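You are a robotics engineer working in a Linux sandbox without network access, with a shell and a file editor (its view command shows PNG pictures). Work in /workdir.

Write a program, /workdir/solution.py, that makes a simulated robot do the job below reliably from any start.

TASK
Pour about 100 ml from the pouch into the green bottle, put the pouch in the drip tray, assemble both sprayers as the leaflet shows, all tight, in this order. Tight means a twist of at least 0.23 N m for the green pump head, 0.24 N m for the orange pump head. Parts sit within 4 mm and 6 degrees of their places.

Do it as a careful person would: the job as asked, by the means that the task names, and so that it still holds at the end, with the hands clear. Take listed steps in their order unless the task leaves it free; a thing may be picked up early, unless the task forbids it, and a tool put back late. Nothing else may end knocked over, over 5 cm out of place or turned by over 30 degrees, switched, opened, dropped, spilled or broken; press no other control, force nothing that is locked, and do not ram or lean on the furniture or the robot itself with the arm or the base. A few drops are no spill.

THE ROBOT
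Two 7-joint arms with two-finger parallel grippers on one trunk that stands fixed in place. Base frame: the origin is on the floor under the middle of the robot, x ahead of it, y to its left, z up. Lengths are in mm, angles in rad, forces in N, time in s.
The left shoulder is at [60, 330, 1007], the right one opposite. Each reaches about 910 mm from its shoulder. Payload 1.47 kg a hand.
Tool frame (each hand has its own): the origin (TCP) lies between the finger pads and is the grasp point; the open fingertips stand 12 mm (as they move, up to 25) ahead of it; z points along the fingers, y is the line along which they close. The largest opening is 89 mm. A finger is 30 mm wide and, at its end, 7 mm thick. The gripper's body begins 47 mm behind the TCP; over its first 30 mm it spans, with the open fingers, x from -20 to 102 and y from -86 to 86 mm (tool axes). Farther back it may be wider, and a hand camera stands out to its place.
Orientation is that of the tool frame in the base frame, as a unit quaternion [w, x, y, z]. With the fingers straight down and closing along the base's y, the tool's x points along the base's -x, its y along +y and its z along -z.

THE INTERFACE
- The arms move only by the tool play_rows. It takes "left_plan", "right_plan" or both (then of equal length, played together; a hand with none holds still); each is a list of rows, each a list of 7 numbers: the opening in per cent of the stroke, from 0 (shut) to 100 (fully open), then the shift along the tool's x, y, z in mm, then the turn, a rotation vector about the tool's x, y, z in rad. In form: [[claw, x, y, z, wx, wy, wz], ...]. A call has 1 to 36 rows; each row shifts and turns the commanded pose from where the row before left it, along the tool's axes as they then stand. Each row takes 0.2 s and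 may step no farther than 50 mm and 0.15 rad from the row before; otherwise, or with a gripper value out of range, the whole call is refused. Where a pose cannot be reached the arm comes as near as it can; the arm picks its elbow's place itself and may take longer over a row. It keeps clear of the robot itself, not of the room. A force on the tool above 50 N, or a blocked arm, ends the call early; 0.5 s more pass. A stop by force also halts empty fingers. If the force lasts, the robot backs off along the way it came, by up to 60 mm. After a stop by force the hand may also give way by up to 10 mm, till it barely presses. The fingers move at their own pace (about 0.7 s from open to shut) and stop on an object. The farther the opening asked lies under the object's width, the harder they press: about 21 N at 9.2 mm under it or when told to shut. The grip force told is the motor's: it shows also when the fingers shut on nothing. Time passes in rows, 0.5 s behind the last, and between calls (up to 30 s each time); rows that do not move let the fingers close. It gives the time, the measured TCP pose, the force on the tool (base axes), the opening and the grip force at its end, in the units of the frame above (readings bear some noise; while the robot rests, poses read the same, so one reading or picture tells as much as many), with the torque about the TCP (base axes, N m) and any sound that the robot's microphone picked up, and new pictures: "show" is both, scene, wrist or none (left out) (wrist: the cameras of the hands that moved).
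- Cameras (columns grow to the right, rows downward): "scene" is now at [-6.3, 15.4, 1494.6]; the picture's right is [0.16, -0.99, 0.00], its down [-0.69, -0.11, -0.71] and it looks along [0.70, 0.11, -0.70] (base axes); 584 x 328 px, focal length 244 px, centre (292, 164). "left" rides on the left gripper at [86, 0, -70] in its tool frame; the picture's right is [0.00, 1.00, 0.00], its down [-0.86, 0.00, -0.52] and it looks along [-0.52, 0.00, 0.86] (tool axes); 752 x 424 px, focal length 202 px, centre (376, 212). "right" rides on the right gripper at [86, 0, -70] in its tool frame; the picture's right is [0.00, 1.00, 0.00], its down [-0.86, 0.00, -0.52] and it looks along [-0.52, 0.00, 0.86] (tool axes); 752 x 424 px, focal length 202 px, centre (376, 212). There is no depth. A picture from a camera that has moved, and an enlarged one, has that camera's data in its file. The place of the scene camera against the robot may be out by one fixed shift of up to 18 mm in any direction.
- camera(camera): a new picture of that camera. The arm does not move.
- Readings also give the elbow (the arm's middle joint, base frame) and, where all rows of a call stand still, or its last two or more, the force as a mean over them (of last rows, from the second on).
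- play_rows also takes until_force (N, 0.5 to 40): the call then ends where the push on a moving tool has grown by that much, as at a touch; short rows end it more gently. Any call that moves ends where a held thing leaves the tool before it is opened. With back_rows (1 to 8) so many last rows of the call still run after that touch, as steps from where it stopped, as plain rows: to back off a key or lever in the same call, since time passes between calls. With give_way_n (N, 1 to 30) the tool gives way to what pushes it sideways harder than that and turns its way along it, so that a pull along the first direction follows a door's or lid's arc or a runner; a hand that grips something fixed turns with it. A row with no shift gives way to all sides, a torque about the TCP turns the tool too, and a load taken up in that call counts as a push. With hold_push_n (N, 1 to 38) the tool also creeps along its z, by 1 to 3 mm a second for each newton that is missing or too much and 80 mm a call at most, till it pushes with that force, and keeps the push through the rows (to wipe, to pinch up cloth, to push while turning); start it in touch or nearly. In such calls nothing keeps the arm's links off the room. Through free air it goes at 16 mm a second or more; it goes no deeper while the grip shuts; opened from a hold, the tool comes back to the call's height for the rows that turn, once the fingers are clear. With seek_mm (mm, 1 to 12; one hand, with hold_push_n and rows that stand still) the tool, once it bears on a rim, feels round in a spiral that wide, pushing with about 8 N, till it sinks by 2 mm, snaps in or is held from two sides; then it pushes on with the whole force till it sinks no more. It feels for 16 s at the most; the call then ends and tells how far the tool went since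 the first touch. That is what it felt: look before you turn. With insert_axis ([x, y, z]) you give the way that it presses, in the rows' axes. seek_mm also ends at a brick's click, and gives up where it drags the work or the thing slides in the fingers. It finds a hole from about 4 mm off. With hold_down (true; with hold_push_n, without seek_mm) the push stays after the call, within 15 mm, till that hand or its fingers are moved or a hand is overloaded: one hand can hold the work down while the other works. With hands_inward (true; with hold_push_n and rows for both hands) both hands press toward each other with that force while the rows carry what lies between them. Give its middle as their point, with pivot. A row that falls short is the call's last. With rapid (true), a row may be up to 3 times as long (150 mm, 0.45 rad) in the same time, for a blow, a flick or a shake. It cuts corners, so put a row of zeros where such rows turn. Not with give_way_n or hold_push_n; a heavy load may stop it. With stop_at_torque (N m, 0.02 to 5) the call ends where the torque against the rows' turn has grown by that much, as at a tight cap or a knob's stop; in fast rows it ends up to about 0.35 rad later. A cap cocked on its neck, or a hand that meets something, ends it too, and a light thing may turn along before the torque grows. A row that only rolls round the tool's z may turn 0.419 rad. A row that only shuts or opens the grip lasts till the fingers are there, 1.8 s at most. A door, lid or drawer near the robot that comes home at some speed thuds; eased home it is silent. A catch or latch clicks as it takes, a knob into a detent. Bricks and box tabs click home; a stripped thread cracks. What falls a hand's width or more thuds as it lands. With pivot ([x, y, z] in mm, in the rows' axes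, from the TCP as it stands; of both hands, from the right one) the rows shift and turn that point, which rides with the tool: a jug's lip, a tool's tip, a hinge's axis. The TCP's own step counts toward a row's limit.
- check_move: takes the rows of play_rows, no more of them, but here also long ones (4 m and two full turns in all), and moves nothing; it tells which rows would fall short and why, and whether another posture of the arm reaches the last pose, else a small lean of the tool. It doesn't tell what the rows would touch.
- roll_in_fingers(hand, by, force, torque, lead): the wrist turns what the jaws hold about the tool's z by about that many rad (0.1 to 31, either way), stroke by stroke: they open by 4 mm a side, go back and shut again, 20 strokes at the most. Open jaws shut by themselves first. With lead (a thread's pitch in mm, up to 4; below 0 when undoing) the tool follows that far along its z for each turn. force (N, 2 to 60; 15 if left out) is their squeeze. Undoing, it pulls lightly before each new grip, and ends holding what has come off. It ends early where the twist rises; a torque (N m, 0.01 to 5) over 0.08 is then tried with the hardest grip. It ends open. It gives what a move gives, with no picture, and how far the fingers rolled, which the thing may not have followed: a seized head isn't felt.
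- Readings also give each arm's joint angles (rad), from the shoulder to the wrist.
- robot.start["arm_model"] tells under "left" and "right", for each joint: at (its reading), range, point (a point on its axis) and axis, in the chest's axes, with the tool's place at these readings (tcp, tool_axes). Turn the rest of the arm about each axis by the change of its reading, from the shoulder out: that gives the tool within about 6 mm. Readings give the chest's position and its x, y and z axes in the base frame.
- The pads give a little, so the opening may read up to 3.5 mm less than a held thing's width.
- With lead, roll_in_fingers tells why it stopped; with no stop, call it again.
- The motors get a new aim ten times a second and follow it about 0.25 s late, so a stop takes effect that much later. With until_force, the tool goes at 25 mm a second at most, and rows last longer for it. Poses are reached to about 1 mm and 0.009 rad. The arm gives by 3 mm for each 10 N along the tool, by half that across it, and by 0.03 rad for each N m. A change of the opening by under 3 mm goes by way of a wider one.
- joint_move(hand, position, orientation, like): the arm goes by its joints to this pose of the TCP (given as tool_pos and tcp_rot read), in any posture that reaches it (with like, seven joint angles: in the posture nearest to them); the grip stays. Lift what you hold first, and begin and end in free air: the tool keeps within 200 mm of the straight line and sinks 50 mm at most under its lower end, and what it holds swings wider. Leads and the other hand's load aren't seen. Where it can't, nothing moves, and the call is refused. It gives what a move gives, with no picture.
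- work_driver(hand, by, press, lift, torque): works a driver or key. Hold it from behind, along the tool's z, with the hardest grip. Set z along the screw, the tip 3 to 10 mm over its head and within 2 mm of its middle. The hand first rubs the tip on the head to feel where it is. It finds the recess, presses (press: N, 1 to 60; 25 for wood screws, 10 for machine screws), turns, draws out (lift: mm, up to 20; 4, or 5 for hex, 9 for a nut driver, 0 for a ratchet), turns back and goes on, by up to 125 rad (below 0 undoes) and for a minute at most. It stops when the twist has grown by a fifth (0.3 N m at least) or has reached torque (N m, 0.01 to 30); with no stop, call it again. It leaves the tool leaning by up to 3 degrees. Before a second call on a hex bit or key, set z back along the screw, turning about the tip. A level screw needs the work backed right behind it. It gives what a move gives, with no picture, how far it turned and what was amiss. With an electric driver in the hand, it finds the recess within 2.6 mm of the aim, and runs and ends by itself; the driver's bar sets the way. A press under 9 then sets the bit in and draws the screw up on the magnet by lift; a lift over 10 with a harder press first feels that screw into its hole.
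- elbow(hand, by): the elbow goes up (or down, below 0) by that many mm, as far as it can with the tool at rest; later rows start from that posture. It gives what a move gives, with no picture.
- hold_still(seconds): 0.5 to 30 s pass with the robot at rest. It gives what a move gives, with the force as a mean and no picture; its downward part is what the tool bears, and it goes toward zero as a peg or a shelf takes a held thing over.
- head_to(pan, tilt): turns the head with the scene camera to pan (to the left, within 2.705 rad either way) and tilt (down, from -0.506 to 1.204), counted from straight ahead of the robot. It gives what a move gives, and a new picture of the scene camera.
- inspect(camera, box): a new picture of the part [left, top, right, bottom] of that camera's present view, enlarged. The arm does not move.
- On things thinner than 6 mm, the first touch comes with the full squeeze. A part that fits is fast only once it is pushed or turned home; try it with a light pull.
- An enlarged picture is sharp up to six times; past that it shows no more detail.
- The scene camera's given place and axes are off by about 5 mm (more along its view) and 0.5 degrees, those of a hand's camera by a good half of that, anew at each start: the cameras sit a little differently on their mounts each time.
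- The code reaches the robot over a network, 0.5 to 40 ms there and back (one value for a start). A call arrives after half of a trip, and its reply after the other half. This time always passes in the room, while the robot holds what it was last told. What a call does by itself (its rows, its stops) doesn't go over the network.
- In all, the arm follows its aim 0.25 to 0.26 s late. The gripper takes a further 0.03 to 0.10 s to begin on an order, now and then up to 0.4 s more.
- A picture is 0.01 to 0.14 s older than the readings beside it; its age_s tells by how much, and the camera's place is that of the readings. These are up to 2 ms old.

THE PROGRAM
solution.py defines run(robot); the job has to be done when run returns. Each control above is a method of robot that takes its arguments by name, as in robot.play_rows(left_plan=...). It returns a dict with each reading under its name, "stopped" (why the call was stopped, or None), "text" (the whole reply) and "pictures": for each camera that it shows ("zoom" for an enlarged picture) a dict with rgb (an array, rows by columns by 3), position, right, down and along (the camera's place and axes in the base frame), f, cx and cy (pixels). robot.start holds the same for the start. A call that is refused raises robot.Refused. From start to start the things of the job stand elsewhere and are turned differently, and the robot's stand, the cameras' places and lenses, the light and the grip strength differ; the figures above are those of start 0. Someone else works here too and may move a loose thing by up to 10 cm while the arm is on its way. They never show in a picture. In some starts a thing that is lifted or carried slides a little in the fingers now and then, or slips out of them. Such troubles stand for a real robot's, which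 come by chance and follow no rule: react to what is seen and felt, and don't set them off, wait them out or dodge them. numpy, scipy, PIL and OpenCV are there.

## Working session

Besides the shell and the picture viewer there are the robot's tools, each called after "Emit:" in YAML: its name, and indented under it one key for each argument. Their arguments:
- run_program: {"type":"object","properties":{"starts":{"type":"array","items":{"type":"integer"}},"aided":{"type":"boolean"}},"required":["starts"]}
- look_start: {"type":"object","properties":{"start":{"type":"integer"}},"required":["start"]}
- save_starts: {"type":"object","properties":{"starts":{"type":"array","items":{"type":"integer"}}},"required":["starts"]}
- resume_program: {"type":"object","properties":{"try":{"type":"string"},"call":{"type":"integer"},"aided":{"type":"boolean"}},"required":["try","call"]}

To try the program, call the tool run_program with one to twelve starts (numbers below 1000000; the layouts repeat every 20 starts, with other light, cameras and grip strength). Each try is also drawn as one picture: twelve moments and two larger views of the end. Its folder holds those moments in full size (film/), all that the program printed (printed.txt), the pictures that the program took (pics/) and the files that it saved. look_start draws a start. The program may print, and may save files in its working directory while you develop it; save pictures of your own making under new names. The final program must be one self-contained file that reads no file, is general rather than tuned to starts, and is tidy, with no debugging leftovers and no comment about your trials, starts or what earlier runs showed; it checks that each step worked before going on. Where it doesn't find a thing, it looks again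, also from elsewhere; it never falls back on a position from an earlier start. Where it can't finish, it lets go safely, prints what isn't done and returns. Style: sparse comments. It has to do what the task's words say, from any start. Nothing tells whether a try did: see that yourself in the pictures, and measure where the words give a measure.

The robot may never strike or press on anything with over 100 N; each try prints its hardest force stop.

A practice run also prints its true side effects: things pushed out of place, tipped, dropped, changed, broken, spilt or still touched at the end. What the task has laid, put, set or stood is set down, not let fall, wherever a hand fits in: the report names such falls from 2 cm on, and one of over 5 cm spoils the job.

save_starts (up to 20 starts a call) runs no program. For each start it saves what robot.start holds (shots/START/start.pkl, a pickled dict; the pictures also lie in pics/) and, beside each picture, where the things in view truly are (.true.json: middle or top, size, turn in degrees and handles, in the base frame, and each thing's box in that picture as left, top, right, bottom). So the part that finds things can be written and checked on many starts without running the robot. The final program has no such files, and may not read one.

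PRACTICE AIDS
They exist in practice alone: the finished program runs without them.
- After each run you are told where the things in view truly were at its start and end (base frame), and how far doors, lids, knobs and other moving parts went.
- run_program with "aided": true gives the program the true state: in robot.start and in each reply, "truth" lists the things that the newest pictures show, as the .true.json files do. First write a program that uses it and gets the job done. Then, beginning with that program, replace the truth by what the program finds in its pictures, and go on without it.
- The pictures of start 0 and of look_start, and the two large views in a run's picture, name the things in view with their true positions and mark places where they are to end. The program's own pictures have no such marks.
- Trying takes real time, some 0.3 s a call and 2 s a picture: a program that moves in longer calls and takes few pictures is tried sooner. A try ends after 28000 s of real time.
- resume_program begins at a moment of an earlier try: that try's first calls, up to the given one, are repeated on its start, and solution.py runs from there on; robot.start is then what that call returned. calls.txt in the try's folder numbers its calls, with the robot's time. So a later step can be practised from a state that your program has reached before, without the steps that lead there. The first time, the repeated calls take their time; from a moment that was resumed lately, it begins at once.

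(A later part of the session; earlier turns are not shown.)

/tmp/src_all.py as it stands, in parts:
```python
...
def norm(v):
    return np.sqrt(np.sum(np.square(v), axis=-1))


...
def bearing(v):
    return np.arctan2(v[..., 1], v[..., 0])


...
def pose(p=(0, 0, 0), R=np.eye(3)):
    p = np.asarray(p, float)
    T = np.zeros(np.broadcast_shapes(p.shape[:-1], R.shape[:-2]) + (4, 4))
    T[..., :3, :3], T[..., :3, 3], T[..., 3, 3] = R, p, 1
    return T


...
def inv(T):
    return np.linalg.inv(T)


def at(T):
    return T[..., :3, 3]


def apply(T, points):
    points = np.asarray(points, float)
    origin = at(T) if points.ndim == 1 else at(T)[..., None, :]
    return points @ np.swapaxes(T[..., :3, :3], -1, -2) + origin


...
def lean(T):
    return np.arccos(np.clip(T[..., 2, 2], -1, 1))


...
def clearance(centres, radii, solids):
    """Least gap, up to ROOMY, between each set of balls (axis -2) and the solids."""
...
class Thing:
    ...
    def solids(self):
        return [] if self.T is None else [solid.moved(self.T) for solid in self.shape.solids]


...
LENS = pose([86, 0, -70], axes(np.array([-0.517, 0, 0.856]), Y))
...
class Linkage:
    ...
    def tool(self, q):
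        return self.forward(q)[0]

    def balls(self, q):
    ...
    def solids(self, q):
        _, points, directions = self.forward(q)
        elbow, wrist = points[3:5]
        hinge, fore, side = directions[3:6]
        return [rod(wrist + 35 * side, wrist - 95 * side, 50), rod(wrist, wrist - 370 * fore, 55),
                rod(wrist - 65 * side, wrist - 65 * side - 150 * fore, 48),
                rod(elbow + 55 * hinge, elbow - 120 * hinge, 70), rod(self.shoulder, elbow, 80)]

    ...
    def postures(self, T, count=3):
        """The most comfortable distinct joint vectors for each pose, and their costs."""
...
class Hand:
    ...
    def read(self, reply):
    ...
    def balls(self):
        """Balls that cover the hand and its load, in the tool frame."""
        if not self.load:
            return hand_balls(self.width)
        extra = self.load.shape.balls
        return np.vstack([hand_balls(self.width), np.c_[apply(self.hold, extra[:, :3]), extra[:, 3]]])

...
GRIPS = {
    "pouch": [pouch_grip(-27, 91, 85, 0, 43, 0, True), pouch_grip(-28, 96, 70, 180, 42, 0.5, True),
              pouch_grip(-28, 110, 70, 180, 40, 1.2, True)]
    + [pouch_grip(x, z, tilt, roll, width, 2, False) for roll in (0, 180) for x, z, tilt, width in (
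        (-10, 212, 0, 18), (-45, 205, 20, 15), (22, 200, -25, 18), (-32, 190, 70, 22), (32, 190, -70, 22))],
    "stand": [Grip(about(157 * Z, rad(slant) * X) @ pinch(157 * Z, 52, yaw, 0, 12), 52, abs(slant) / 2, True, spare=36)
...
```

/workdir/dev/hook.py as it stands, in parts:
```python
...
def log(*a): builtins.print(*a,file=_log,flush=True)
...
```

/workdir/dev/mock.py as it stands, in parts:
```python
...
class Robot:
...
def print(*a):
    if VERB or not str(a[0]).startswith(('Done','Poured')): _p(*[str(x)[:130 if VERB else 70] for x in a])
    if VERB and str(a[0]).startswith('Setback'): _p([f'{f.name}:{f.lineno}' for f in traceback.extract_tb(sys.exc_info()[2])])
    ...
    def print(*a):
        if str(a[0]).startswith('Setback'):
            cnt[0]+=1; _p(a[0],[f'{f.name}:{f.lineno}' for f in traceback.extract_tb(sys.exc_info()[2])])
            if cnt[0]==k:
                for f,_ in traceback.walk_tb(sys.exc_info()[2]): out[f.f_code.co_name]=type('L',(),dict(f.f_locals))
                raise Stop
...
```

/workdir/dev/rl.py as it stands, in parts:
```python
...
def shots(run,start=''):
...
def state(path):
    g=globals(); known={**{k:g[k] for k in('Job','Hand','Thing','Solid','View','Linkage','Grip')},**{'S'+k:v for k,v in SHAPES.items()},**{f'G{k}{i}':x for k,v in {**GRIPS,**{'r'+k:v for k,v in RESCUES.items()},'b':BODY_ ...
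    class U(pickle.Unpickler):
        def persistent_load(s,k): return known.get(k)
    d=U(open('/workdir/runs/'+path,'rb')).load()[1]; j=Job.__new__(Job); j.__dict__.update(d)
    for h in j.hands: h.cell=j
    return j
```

```bash
cd /workdir; ./py <<'E'
j=state('054_start61/setback205.pk'); h=j.hands[0]; print('end q',h.q,at(h.T),'bottle',at(j.parts['bottle','green'].T),GRIPS['pouch'].index(h.grip))
V=shots(54,61); v=[v for v in V.values() if v.n<168][-1]; T=v.given@inv(LENS); T=pose([694,348.1,905.1],T[:3,:3])
Q,c=h.link.postures(T[None],6)
for q,k in zip(Q[0],c[0]): print(q,round(k,1),at(h.link.tool((q+h.q)/2)))
q=min(Q[0],key=lambda q:norm(at(h.link.tool((q+h.q)/2))-[613.4,127.4,924.6]))
P=h.link.tool(np.linspace(q,h.q,17)); b=h.balls()
for T in P[6:]: print(at(T).round(),at(T@h.hold).round(),np.degrees([bearing((T@h.hold)[:3,0]),lean(T@h.hold)]).round(),clearance(apply(T,b[:,:3]),b[:,3],j.parts['bottle','green'].solids()).round(1))
print([ (n,v.s['truth']['green bottle'][0]['centre']) for n,v in V.items() if 150<n<175])
E
```

```text
end q [-1.    0.23 -0.16  2.24  1.48  1.24  0.72] [436.5 -22.5 926.2] bottle [558.  10. 749.] 2
[-0.35  0.88  0.03  1.28  1.13  1.57  0.97] 0.2 [614.16 125.24 925.24]
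[-0.85  1.07  0.86  1.34  0.51  1.25  1.21] 0.8 [599.1  186.69 865.7 ]
[ 0.25  1.22 -1.14  1.28  2.01  2.16  0.97] 1.7 [599.23  35.37 922.88]
[-1.02  1.33  1.24  1.36  0.05  1.17  1.45] 1.8 [577.49 242.07 821.99]
[-0.24  1.58 -0.8   0.4  -1.57 -2.04 -2.9 ] inf [ 581.82 -326.6  1056.03]
[-0.24  1.58 -0.8   0.4  -1.57 -2.04 -2.9 ] inf [ 581.82 -326.6  1056.03]
[645. 177. 922.] [655. 204. 810.] [61.  1.] 20.0
[630. 151. 924.] [642. 177. 812.] [57.  1.] 4.6
[614. 125. 925.] [628. 151. 813.] [52.  1.] -15.1
[596. 101. 927.] [612. 125. 814.] [48.  1.] -11.1
[577.  78. 927.] [595. 101. 815.] [43.  1.] 11.9
[556.  57. 928.] [575.  78. 816.] [39.  1.] -2.2
[534.  37. 928.] [555.  57. 816.] [34.  1.] -12.2
[511.  20. 928.] [533.  37. 816.] [30.  1.] -16.0
[487.   4. 928.] [510.  19. 815.] [25.  1.] -22.1
[462. -10. 927.] [486.   4. 814.] [21.  1.] -8.1
[436. -22. 925.] [462. -10. 813.] [16.  1.] 16.7
[(154, [561.0, 9.0, 824.0]), (157, [561.0, 9.0, 824.0]), (163, [561.0, 9.0, 824.0]), (165, [561.0, 9.0, 824.0]), (173, [547.0, -109.0, 775.0])]
```

```bash
cd /workdir; python3 - <<'E'
import glob,re
tot=0
for f in sorted(glob.glob('runs/0[3-5]*/log.txt')):
    L=open(f).read().split('\n'); tot+=1
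    for i,l in enumerate(L):
        if l.startswith('## Setback') and 'slipped' in l:
            prev=[x for x in L[max(0,i-120):i]]
            if any('FORCED' in x for x in prev[-6:]): continue
            calls=[x for x in prev if re.match(r'#\d+ t=',x)]
            k=max([j for j,x in enumerate(calls) if 'jaws<clasp' in x],default=0)
            t=lambda x:int(re.search(r't=(\d+)',x).group(1)); p=lambda x:re.search(r'\[(.*?)\]',x).group(1)
            sl=[x for x in prev[-2:] if x.startswith('!!')]
            print(f[5:16],l[16:].split(' slipped')[0],'dt',t(calls[-1])-t(calls[k]),calls[-1].split()[2][:18],p(calls[k]),'>',p(calls[-1]),sl[-1].split(' by ')[1][:36] if sl else '')
print(tot)
E
cat /tmp/bg/*.txt | grep -v '^==' | cut -c1-70 | sort | uniq -c; grep -l 'Not done' /tmp/bg/*; ls /tmp/bg | wc -l
```

```text
046_start10 orange hood dt 4 jump<sweep<travel 769.7 -395.9 781.1 > 566.7 -599.1 1385.7 
047_start7/ orange hood dt 10 feel<set_down<brin 794.5 -68.2 781.4 > 587.3 -253.6 812.6 
050_start10 green head dt 3 jump<sweep<travel 605.4 -36.0 807.9 > 557.7 -299.5 853.5 [ 28.  54. -45.] tilt 0>0 yaw -107.0
050_start3/ orange trigger dt 5 jump<sweep<travel 798.5 29.3 776.0 > 756.4 97.8 843.4 [  9.  15. -69.] tilt 3>0 yaw 70.0
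052_start45 green head dt 6 feel<set_down<brin 575.5 85.3 810.2 > 601.7 292.5 832.1 [  1.  -1. -22.] tilt 0>0 yaw 150.0
052_start47 green bottle dt 2 withdraw<pick<take 687.8 219.6 906.1 > 688.9 218.0 952.1 
052_start53 green nozzle dt 4 jump<sweep<sweep 662.2 -250.2 781.1 > 538.1 -223.0 874.8 [  91.  -47. -102.] tilt 0>0 yaw -9.
052_start55 green head dt 8 feel<set_down<brin 673.0 -39.9 808.9 > 654.4 -227.7 825.2 [  1.  -0. -17.] tilt 0>0 yaw -60.0
054_start46 green nozzle dt 4 jump<sweep<travel 557.1 461.2 771.1 > 581.4 293.6 816.4 [  1.  59. -33.] tilt 180>133 yaw -6
054_start55 green tube dt 2 withdraw<pick<take 756.8 -294.6 944.1 > 755.0 -294.5 1034.9 
054_start55 stand dt 2 jump<sweep<travel 758.0 -270.7 916.8 > 756.9 -341.7 961.1 [ 4. 81. -2.] tilt 95>102 yaw -85.0
054_start63 orange nozzle dt 5 jump<sweep<travel 582.0 -263.9 781.0 > 552.3 -211.8 934.0 [-226.  118. -664.] tilt 0>150 yaw 6
100
      1    UNSOUND right ['go', 'withdraw', 'let_go', 'swivel'] [-0.01, 0.41, 
      3    UNSOUND right ['go', 'withdraw', 'let_go', 'swivel'] [0.01, 0.39, 0
      1    UNSOUND right ['go', 'withdraw', 'let_go', 'swivel'] [0.02, 0.39, 0
50
```

```bash
cd /workdir; f(){ echo "== $1"; grep -v ' pic \|photo<\|jump<' runs/054_start$1/log.txt | grep -m1 -B$3 "Setback.*$2" | cut -c1-170; }; f 59 'not where' 4; f 59 missed 8; f 52 missed 8; f 42 moved 7;  f 63 moved 4; echo; grep '^!! slid' runs/054_start55/log.txt | cut -c1-70 | head -20; grep -A8 'Setback: the green bottle' runs/054_start61/log.txt >/dev/null; grep 'rec green \(head\|bottle\)' runs/054_start61/log.txt | tail -6
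```

```text
== 59
   fit orange head 3 q 0.44 moved [ 0.8 -0.3 -0. ] [-0.  -0.  -2.2]
   fit orange head 4 q 0.33 moved [ 0.8 -0.3 -0. ] [-0.  -0.  -2.2]
   fit orange head 5 q 0.29 moved [ 0.7 -0.2 -0. ] [-0.  -0.  -2.3]
   fit orange head 6 q 0.24 moved [ 0.7 -0.2 -0. ] [-0.  -0.  -2.3]
## Setback: the orange head is not where it was. cpu 95 wall 4483
== 59
#1331 t=2086 jaws<seize<pick ~1.7 L [412.1 86.8 894.3] F[0.25 0.04 0.27] Tz-0.02 w34.5 
   fit orange nozzle 1 q 0.81 moved [-0.2  0.   0. ] [-0.  0. -0.]
   fit orange nozzle 4 q 0.85 moved [-0.1  0.   0. ] [-0.  -0.   0.2]
== confirm orange nozzle err [ 0.8 -0.6  0.4  0.   0. ] tilt 0 age 0
#1338 t=2092 settle<clasp<seize ~0.8 L [593.4 170.8 825.6] F[-0.3 0.6 -0.1] Tz0.01 w34.5 
#1339 t=2095 feel<clasp<seize ~4.2 L [593.2 171.0 781.0] F[0.4 0.8 0.2] Tz-0.02 w34.5 
!! moved orange nozzle by [ 72. -57.   0.] tilt 0>0 yaw -110.0
#1340 t=2096 jaws<clasp<seize ~1.3 L [593.2 171.0 781.0] F[-0.35 0.34 -0.02] Tz-0.01 w0.0 
## Setback: the fingers missed the orange nozzle. cpu 107 wall 4745
== 52
#87 t=142 jaws<seize<pick ~1.3 R [600.2 -156.5 846.9] F[0.02 0.02 0.13] Tz-0.01 w54.8 
   fit orange hood 1 q 0.75 moved [-0.1  0.2  0. ] [0. 0. 0.]
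   fit orange hood 4 q 0.78 moved [-0.1  0.1 -0. ] [0.  0.  0.2]
== confirm orange hood err [-0.6 -0.7  0.2 -0.1  0. ] tilt 0 age 0
#95 t=150 settle<clasp<seize ~0.8 R [790.9 -216.7 827.3] F[0.1 0.5 -0.4] Tz0.03 w54.8 
#96 t=152 feel<clasp<seize ~2.3 R [801.3 -229.8 785.5] F[-0.4 -0.2 -0.1] Tz0.0 w54.8 
#97 t=154 jaws<clasp<seize ~3.1 R [803.3 -227.8 796.3] F[-2.04 -0.01 5.78] Tz0.02 w0.0 stopped in row 1 (right hand): the held thing left the tool; the commanded pose is 
!! moved orange sprayer hood by [20. -9.  5.] tilt 0>35 yaw -85.0
## Setback: the fingers missed the orange hood. cpu 27 wall 320
== 42
== study holder err [-0.3  0.5 -0.  -0.3  0. ] tilt 0 age 0
   fit holder 3 q 0.8 moved [-0. -0. -0.] [ 0. -0.  0.]
   rec green nozzle [804.  41. 749.] lean 0 q 0.86 lead 0.12
== study green nozzle err [ 0.3 -0.   0.4  0.   0. ] tilt 0 age 0
#382 t=555 jaws<seize<pick ~1.5 L [696.4 -9.3 873.0] F[-0.03 0.1 -0.11] Tz0.03 w34.2 
!! moved green nozzle by [-5.  2.  1.] tilt 0>0 yaw -151.0
!! moved green nozzle by [-50.  27.  -1.] tilt 0>0 yaw -159.0
## Setback: the green nozzle has been moved. cpu 41 wall 2377
== 63
== study green nozzle err [-0.7 -0.6  1.3  0.   2. ] tilt 0 age 0
#391 t=575 jaws<seize<pick ~1.4 L [493.0 178.4 842.0] F[-0.33 0.01 0.26] Tz0.0 w33.9 
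!! moved orange pump head by [ 9. 73.  1.] tilt 0>1 yaw -48.0
!! moved orange pump head by [ 2. 12. -1.] tilt 1>0 yaw -52.0
## Setback: the orange head has been moved. cpu 45 wall 2207

!! slid pouch by [-3. -2. -1.] tilt 0>8 yaw 22.0
!! slid pouch by [-3. -0. -1.] tilt 8>10 yaw -2.0
!! slid pouch by [ 0. -4. -2.] tilt 0>2 yaw -90.0
!! slid pouch by [ 0. -1. -3.] tilt 2>63 yaw -89.0
!! slid orange pump head by [-0. -0. -2.] tilt 1>2 yaw 85.0
!! slid tube stand by [ 4. 81. -2.] tilt 95>102 yaw -85.0
   rec green bottle [570. 467. 848.] lean 148 q 0.44 lead 0.28
   rec green bottle [583. 456. 834.] lean 138 q 0.42 lead 0.22
   rec green bottle [585. 454. 830.] lean 135 q 0.41 lead 0.29
   rec green bottle [580. 461. 840.] lean 142 q 0.43 lead 0.31
   rec green bottle [571. 563. 828.] lean 134 q 0.39 lead 0.27
   rec green bottle [571. 562. 828.] lean 134 q 0.39 lead 0.29
```

```bash
cd /workdir; wc -l dev/src/*.py; cat dev/src/50_hand.py
```

```text
   188 dev/src/10_geom.py
   183 dev/src/20_models.py
   106 dev/src/30_views.py
   171 dev/src/35_fit.py
   170 dev/src/40_kin.py
   307 dev/src/50_hand.py
   264 dev/src/60_cell.py
   383 dev/src/70_grips.py
   475 dev/src/80_job.py
  2247 total


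# ---------------------------------------------------------------- moving an arm

NEAREST = 310  # the tool stays this far ahead of the trunk
TABLE_TOP = block([455, -900, TABLE - 60], [1250, 900, TABLE])
FURNITURE = [block([965, -900, TABLE], [1250, 900, 1020]),  # the leaflet stands somewhere here
             block([-200, -490, 0], [215, 490, TABLE]), block([-200, -390, 0], [115, 390, 870]),
             block([-200, -200, 0], [110, 200, 1000]), post(60, 1000, 1400), post(110, 1400, 1600),
             block([500, -900, 1520], [1250, 900, 2000])]


class Space:
    """What a hand has to keep clear of. It may come close to the ground and to `near` things."""

    def __init__(self, hand, near=(), skip=(), alone=False):
        cell = hand.cell
        skip = [*skip, *(hand.load.family() if hand.load else [])]
        things = [thing for thing in cell.things if thing not in skip]
        near = [cell.mat, *near]
        self.close = [TABLE_TOP] + solids_of(thing for thing in things if thing in near)
        self.wide = FURNITURE + solids_of(thing for thing in things if thing not in near)
        self.wide += cell.unseen + ([] if alone else hand.other.solids())

    def gap(self, centres, radii):
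        touch = clearance(centres, radii, self.close)
        return np.minimum(clearance(centres, radii, self.wide), np.where(touch < -0.3, touch + 2.3, ROOMY))


class Hand:
    def __init__(self, cell, name, start):
        self.cell, self.name = cell, name
        self.side = 1 if name == "left" else -1
        self.link = Linkage(start["arm_model"][name], start["chest position"])
        self.other = self.load = self.hold = self.grip = self.origin = self.exit = None
        self.lens, self.mount, self.grey = start["pictures"][name], np.eye(4), None
        self.pixels = np.array(np.shape(self.lens["rgb"])[1::-1], float)
        self.read(start)
        self.aim, self.opening = self.T, self.width
        self.rest = np.array([0.5 * self.side, -0.3, 0, 1.85, 0, 1.4, 0])

    def read(self, reply):
        def reading(key):
            return np.array(reply[f"{self.name}_{key}"], float)

        self.T = pose(reading("tool_pos"), Rotation.from_quat(np.roll(reading("tcp_rot"), -1)).as_matrix())
        self.q = reading("joint angles") * self.link.signs
        self.width, self.torque = float(reading("width")), reading("torque")
        self.force = reading("mean force" if f"{self.name}_mean force" in reply else "force")
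        if self.load:
            self.load.move(self.T @ self.hold)

    def frame(self, T, points):
        """Where the camera shows the points with the tool at this pose, in shares of its picture."""
        d = apply(inv(T @ LENS @ self.mount), points)
        return ([self.lens["cx"], self.lens["cy"]] + self.lens["f"] * d[..., :2] / np.maximum(d[..., 2:], 1)) / self.pixels

    def solids(self):
        return [s.moved(self.T) for s in hand_solids(self.width)] + self.link.solids(self.q)

    def balls(self):
        """Balls that cover the hand and its load, in the tool frame."""
        if not self.load:
            return hand_balls(self.width)
        extra = self.load.shape.balls
        return np.vstack([hand_balls(self.width), np.c_[apply(self.hold, extra[:, :3]), extra[:, 3]]])

    def rows(self, path):
        steps = inv(path[:-1]) @ path[1:]
        claw = np.full(len(steps), np.clip(self.opening / STROKE * 100, 0, 100))
        return np.column_stack([claw, at(steps), rotvec(steps[:, :3, :3])]).tolist()

    def play(self, *keys, step=40.0, angle=0.13, **options):
        """Move along straight legs through the key poses."""
        path = [self.aim]
        for key in keys:
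            path += list(between(legs(path[-1], key), step, angle)[1:])
        for first in range(0, len(path) - 1, 36):
            part = np.array(path[first:first + 37])
            reply = self.cell.call("play_rows", **{f"{self.name}_plan": self.rows(part)}, **options)
            cut_short = reply["stopped"] or "out of reach" in reply["text"]
            self.aim = self.T if cut_short else part[-1]
            if cut_short:
                break
        return reply

    def go(self, *keys, **options):
        reply = self.play(*keys, **options)
        if reply["stopped"]:
            raise Trouble(f"the {self.name} arm was stopped: {reply['stopped']}")
        if norm(at(self.T) - at(keys[-1])) > 8:
            self.aim = self.T
            raise NoWay(f"the {self.name} arm fell short")

    def settle(self, T):
        """Go to a pose in free air and take up what the arm falls short by."""
        self.go(T, step=15)
        if norm(at(T) - at(self.T)) > 1.3:
            self.cell.wait()
            self.aim = shifted(T, 0.8 * (at(self.T) - at(T)))
            self.go(T)

    def feel(self, shift, force, step=3.0):
        """Move slowly by this much at most, and tell whether the hand met something."""
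        start = self.aim
        met = self.play(shifted(start, shift), step=step, until_force=force)["stopped"]
        self.aim = shifted(start, unit(shift) * (unit(shift) @ (at(self.aim) - at(start))))
        return bool(met)

    def jaws(self, opening):
        self.opening = float(np.clip(opening, 0, STROKE))
        return self.play(self.aim)

    def jump(self, q):
        """Go to a posture by the joints, and tell whether the controller took the order."""
        T = self.link.tool(q)
        try:
            reply = self.cell.call(
                "joint_move", hand=self.name, position=at(T).tolist(), like=(q * self.link.signs).tolist(),
                orientation=np.roll(Rotation.from_matrix(T[:3, :3]).as_quat(), 1).tolist())
        except self.cell.robot.Refused:
            return False
        self.aim = self.T if reply["stopped"] else T
        if reply["stopped"]:
            raise Trouble(f"the {self.name} arm was stopped: {reply['stopped']}")
        return True

    def sweep(self, start, end):
        """Take the tool along a way that is straight in joint space.

        joint_move keeps to such a way only if it is short and the wrist isn't bent back.
        """
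        path = self.link.tool(np.linspace(start, end, 13))
        way = at(path)
        if end[5] > UNBENT:
            bulge = norm(way - np.linspace(way[0], way[-1], 13)).max()
            hasty = self.load and norm(np.diff(way, axis=0)).sum() > 300
            if hasty or bulge > 150 or way[:, 2].min() < way[[0, -1], 2].min() - 35:
                self.sweep(start, (start + end) / 2)
                self.sweep((start + end) / 2, end)
                return
            if self.jump(end):
                return
        rows = max(norm(np.diff(way, axis=0)).max() / 44, norm(twist(path[:-1], path[1:])).max() / 0.135)
        self.go(*self.link.tool(np.linspace(start, end, int(12 * rows) + 2)[1:]), step=49, angle=0.148)

    def rate(self, strokes, space, balls, bias=0.0, enough=6, least=2.0):
        """Cost of each stroke (a row of key poses), inf if it won't do, and its first posture.

        The likelier strokes are tried first, until enough of them are good.
        """
        centres, radii = balls[:, :3], balls[:, 3]
        slack = np.minimum(self.link.slack(strokes), strokes[..., 0, 3] - NEAREST).min(1)
        bias = bias + np.where(slack > 0, np.maximum(30 - slack, 0) / 30, np.inf)
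        order = np.argsort(bias)[:np.isfinite(bias).sum()]
        costs, firsts = np.full(len(strokes), np.inf), np.zeros((len(strokes), 7))
        for k in range(0, len(order), 48):
            if np.isfinite(costs).sum() >= enough:
                break
            some = order[k:k + 48]
            some = some[space.gap(apply(strokes[some], centres), radii).min(1) > least]
            if len(some) == 0:
                continue
            Q, comfort = self.link.postures(strokes[some, 0])
            i, j = np.nonzero(np.isfinite(comfort))
            if len(i) == 0:
                continue
            path = between(strokes[some], 12, 0.1)
            gap = space.gap(apply(path, centres), radii).min(1)[i]
            joints, sound = self.link.track(Q[i, j], between(strokes[some[i]], 50, 0.2))
            gap = np.minimum(gap, space.gap(*self.link.balls(joints)).min(1))
            comfort[i, j] += np.where(sound & (gap > least), 2 * (1 - gap / ROOMY) ** 2, np.inf)
            comfort += (0.4 if self.load else 0.1) * np.abs(Q - self.q).max(-1)
            costs[some] = bias[some] + comfort.min(1)
            firsts[some] = Q[np.arange(len(some)), comfort.argmin(1)]
        return costs, firsts

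    def begin(self, strokes, space, balls, bias=0.0, **options):
        """Travel to the start of the best of these strokes, and tell which it is."""
        costs, firsts = self.rate(strokes, space, balls, bias, **options)
        for best in np.argsort(costs)[:min(np.isfinite(costs).sum(), 5)]:
            with contextlib.suppress(NoWay):
                self.travel(firsts[best])
                return best
        raise NoWay(f"the {self.name} arm has no room or reach")

    def stopovers(self, goal, scattered):
        """Postures through which a way from here to the goal may lead."""
        anchors = np.linspace(self.q, goal, 5)
        T = self.link.tool(anchors)
        inward = unit((self.link.shoulder - at(T)) * (X + Y))
        ends = [backed(T, 50), backed(T, 110)]
        ends += [shifted(T, up * Z + back * inward) for up, back in (
            (50, 0), (110, 30), (200, 80), (300, 160), (40, 130), (130, 230))]
        nod = rot(0.6 * np.cross(Z, T[:, :3, 2]))
        ends += [pose(at(T) + up * Z, nod @ T[:, :3, :3]) for up in (30, 130)]
        starts = np.tile(T, (len(ends), 1, 1))
        joints, sound = self.link.track(np.tile(anchors, (len(ends), 1)),
                                        between(legs(starts, np.vstack(ends)), 60, 1))
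        direct = np.array([shifted(T[0], share * (at(T[-1]) - at(T[0])) + up * Z) for up in (30, 120)
                           for share in (0.2, 0.5, 0.8)])
        direct[:, :3, :3] = np.tile(T[1:4, :3, :3], (2, 1, 1))
        midway, comfort = self.link.postures(direct)
        homes = [np.append(self.rest[:n], q[n:]) for q in (self.q, goal) for n in (4, 6)]
        nodes = np.vstack([joints[sound, -1], midway[np.isfinite(comfort)], homes, self.rest])
        seeds = CHANCE.choice(np.vstack([nodes, [self.q, goal] * 15]), scattered)
        extra = seeds + CHANCE.normal(size=seeds.shape) * [0.25, 0.2, 0.25, 0.2, 0.6, 0.5, 0.6]
        return np.vstack([nodes, np.clip(extra, self.link.low + 0.15, self.link.high - 0.15)])

    def route(self, goal, margin, scattered, low):
        """Postures that lead to the goal by joint moves with this much room, or None.

        A low route keeps the tool close over the table.
        """
        space, balls = Space(self), self.balls()
        solids = space.close + space.wide
        nearest, highest = (490, 90 + max(self.T[2, 3], self.link.tool(goal)[2, 3], 900)) if low else (NEAREST, 2000)

        def gaps(Q):
            T = self.link.tool(Q)
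            return np.min([clearance(apply(T, balls[:, :3]), balls[:, 3], solids), T[:, 0, 3] - nearest,
                           clearance(*self.link.balls(Q), solids) + 8, highest - T[:, 2, 3]], 0)

        def free(a, b):
            Q = np.linspace(a, b, int(np.abs(b - a) @ [40, 40, 30, 35, 20, 20, 8]) + 3)
            gap = gaps(Q)
            ramp = np.arange(len(Q)) * 0.7 - 1.5
            if (gap < np.minimum(margin, np.minimum(gap[0] + ramp, gap[-1] + ramp[::-1]))).any():
                return False
            path = self.link.tool(np.linspace(a, b, len(Q) // 8 + 3))
            if self.load and self.load.wet:
                leans = lean(path @ self.hold)
                if leans.max() > max(leans[0], leans[-1]) + 0.2:
                    return False
            if b[5] > UNBENT:
                return True
            joints, sound = self.link.track(a[None], path[None])
            return sound[0] and np.abs(joints[0, -1] - b)[3:].max() < 0.2

        if free(self.q, goal):
            return [goal]
        nodes = self.stopovers(goal, scattered)
        nodes = np.vstack([self.q, goal, nodes[gaps(nodes) > margin]])
        lengths = 0.7 + norm(nodes[:, None] - nodes)
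        checked = set()
        while True:
            previous = csgraph.dijkstra(lengths, indices=1, return_predecessors=True)[1]
            if previous[0] < 0:
                return None
            way = [0]
            while way[-1] != 1:
                way.append(previous[way[-1]])
            for a, b in zip(way, way[1:]):
                if (a, b) not in checked and not free(nodes[a], nodes[b]):
                    lengths[b, a] = 0
                    break
                checked.add((a, b))
            else:
                return list(nodes[way[1:]])

    def travel(self, goal):
        if np.abs(goal - self.q).max() < 0.1 and norm(at(self.link.tool(goal)) - at(self.T)) < 1.5:
            return
        ways = (self.route(goal, margin, scattered, low) for low in ([True, False] if self.load else [False])
                for margin, scattered in [(18, 0), (10, 60), (6, 120)] + [(5, 200)] * (0 if low else 2))
        way = next(filter(None, ways), None)
        if way is None:
            raise NoWay(f"the {self.name} arm finds no way")
        for start, end in zip([self.q] + way, way):
            self.sweep(start, end)

    def park(self):
        if not self.grip:
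            self.travel(self.rest)

    def clasp(self, thing, grip):
        """Move in on the thing from close by and shut the fingers, which centres it between them."""
        target, self.exit, self.grip = thing.T @ grip.T, thing.T @ grip.entry, grip
        self.settle(self.exit)
        way = at(target) - at(self.exit)
        if self.feel(way, 5, step=5):
            if (at(target) - at(self.T)) @ unit(way) > 3.5:
                raise Trouble(f"the fingers met something on their way to the {thing}")
            self.go(shifted(self.aim, -1.2 * unit(way)))
        self.hold = pose(apply(inv(self.T), at(target)) * (X + Z)) @ inv(grip.T)
        self.jaws(0)
        if abs(self.width - grip.width) > grip.leeway:
            raise Trouble(f"the fingers missed the {thing}")
        T = self.T @ self.hold
        thing.move(upright([*at(T)[:2], thing.T[2, 3]], bearing(T[:3, 0])) if thing.parent else T)

    def let_go(self):
        self.jaws(self.grip.opening)
        if norm(at(self.T) - at(self.aim)) > 2:  # the arm has given way
            self.aim = self.T
        self.exit = self.aim @ inv(self.grip.T) @ self.grip.entry
        self.withdraw()

    def withdraw(self):
        """Leave close quarters by the way that the hand came in."""
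        if self.grip and not self.load:
            if self.opening < self.grip.opening:
                self.jaws(self.grip.opening)
            self.grip = self.hold = None
        way_out, self.exit = self.exit, None
        if way_out is not None:
            self.go(way_out, step=15)
```

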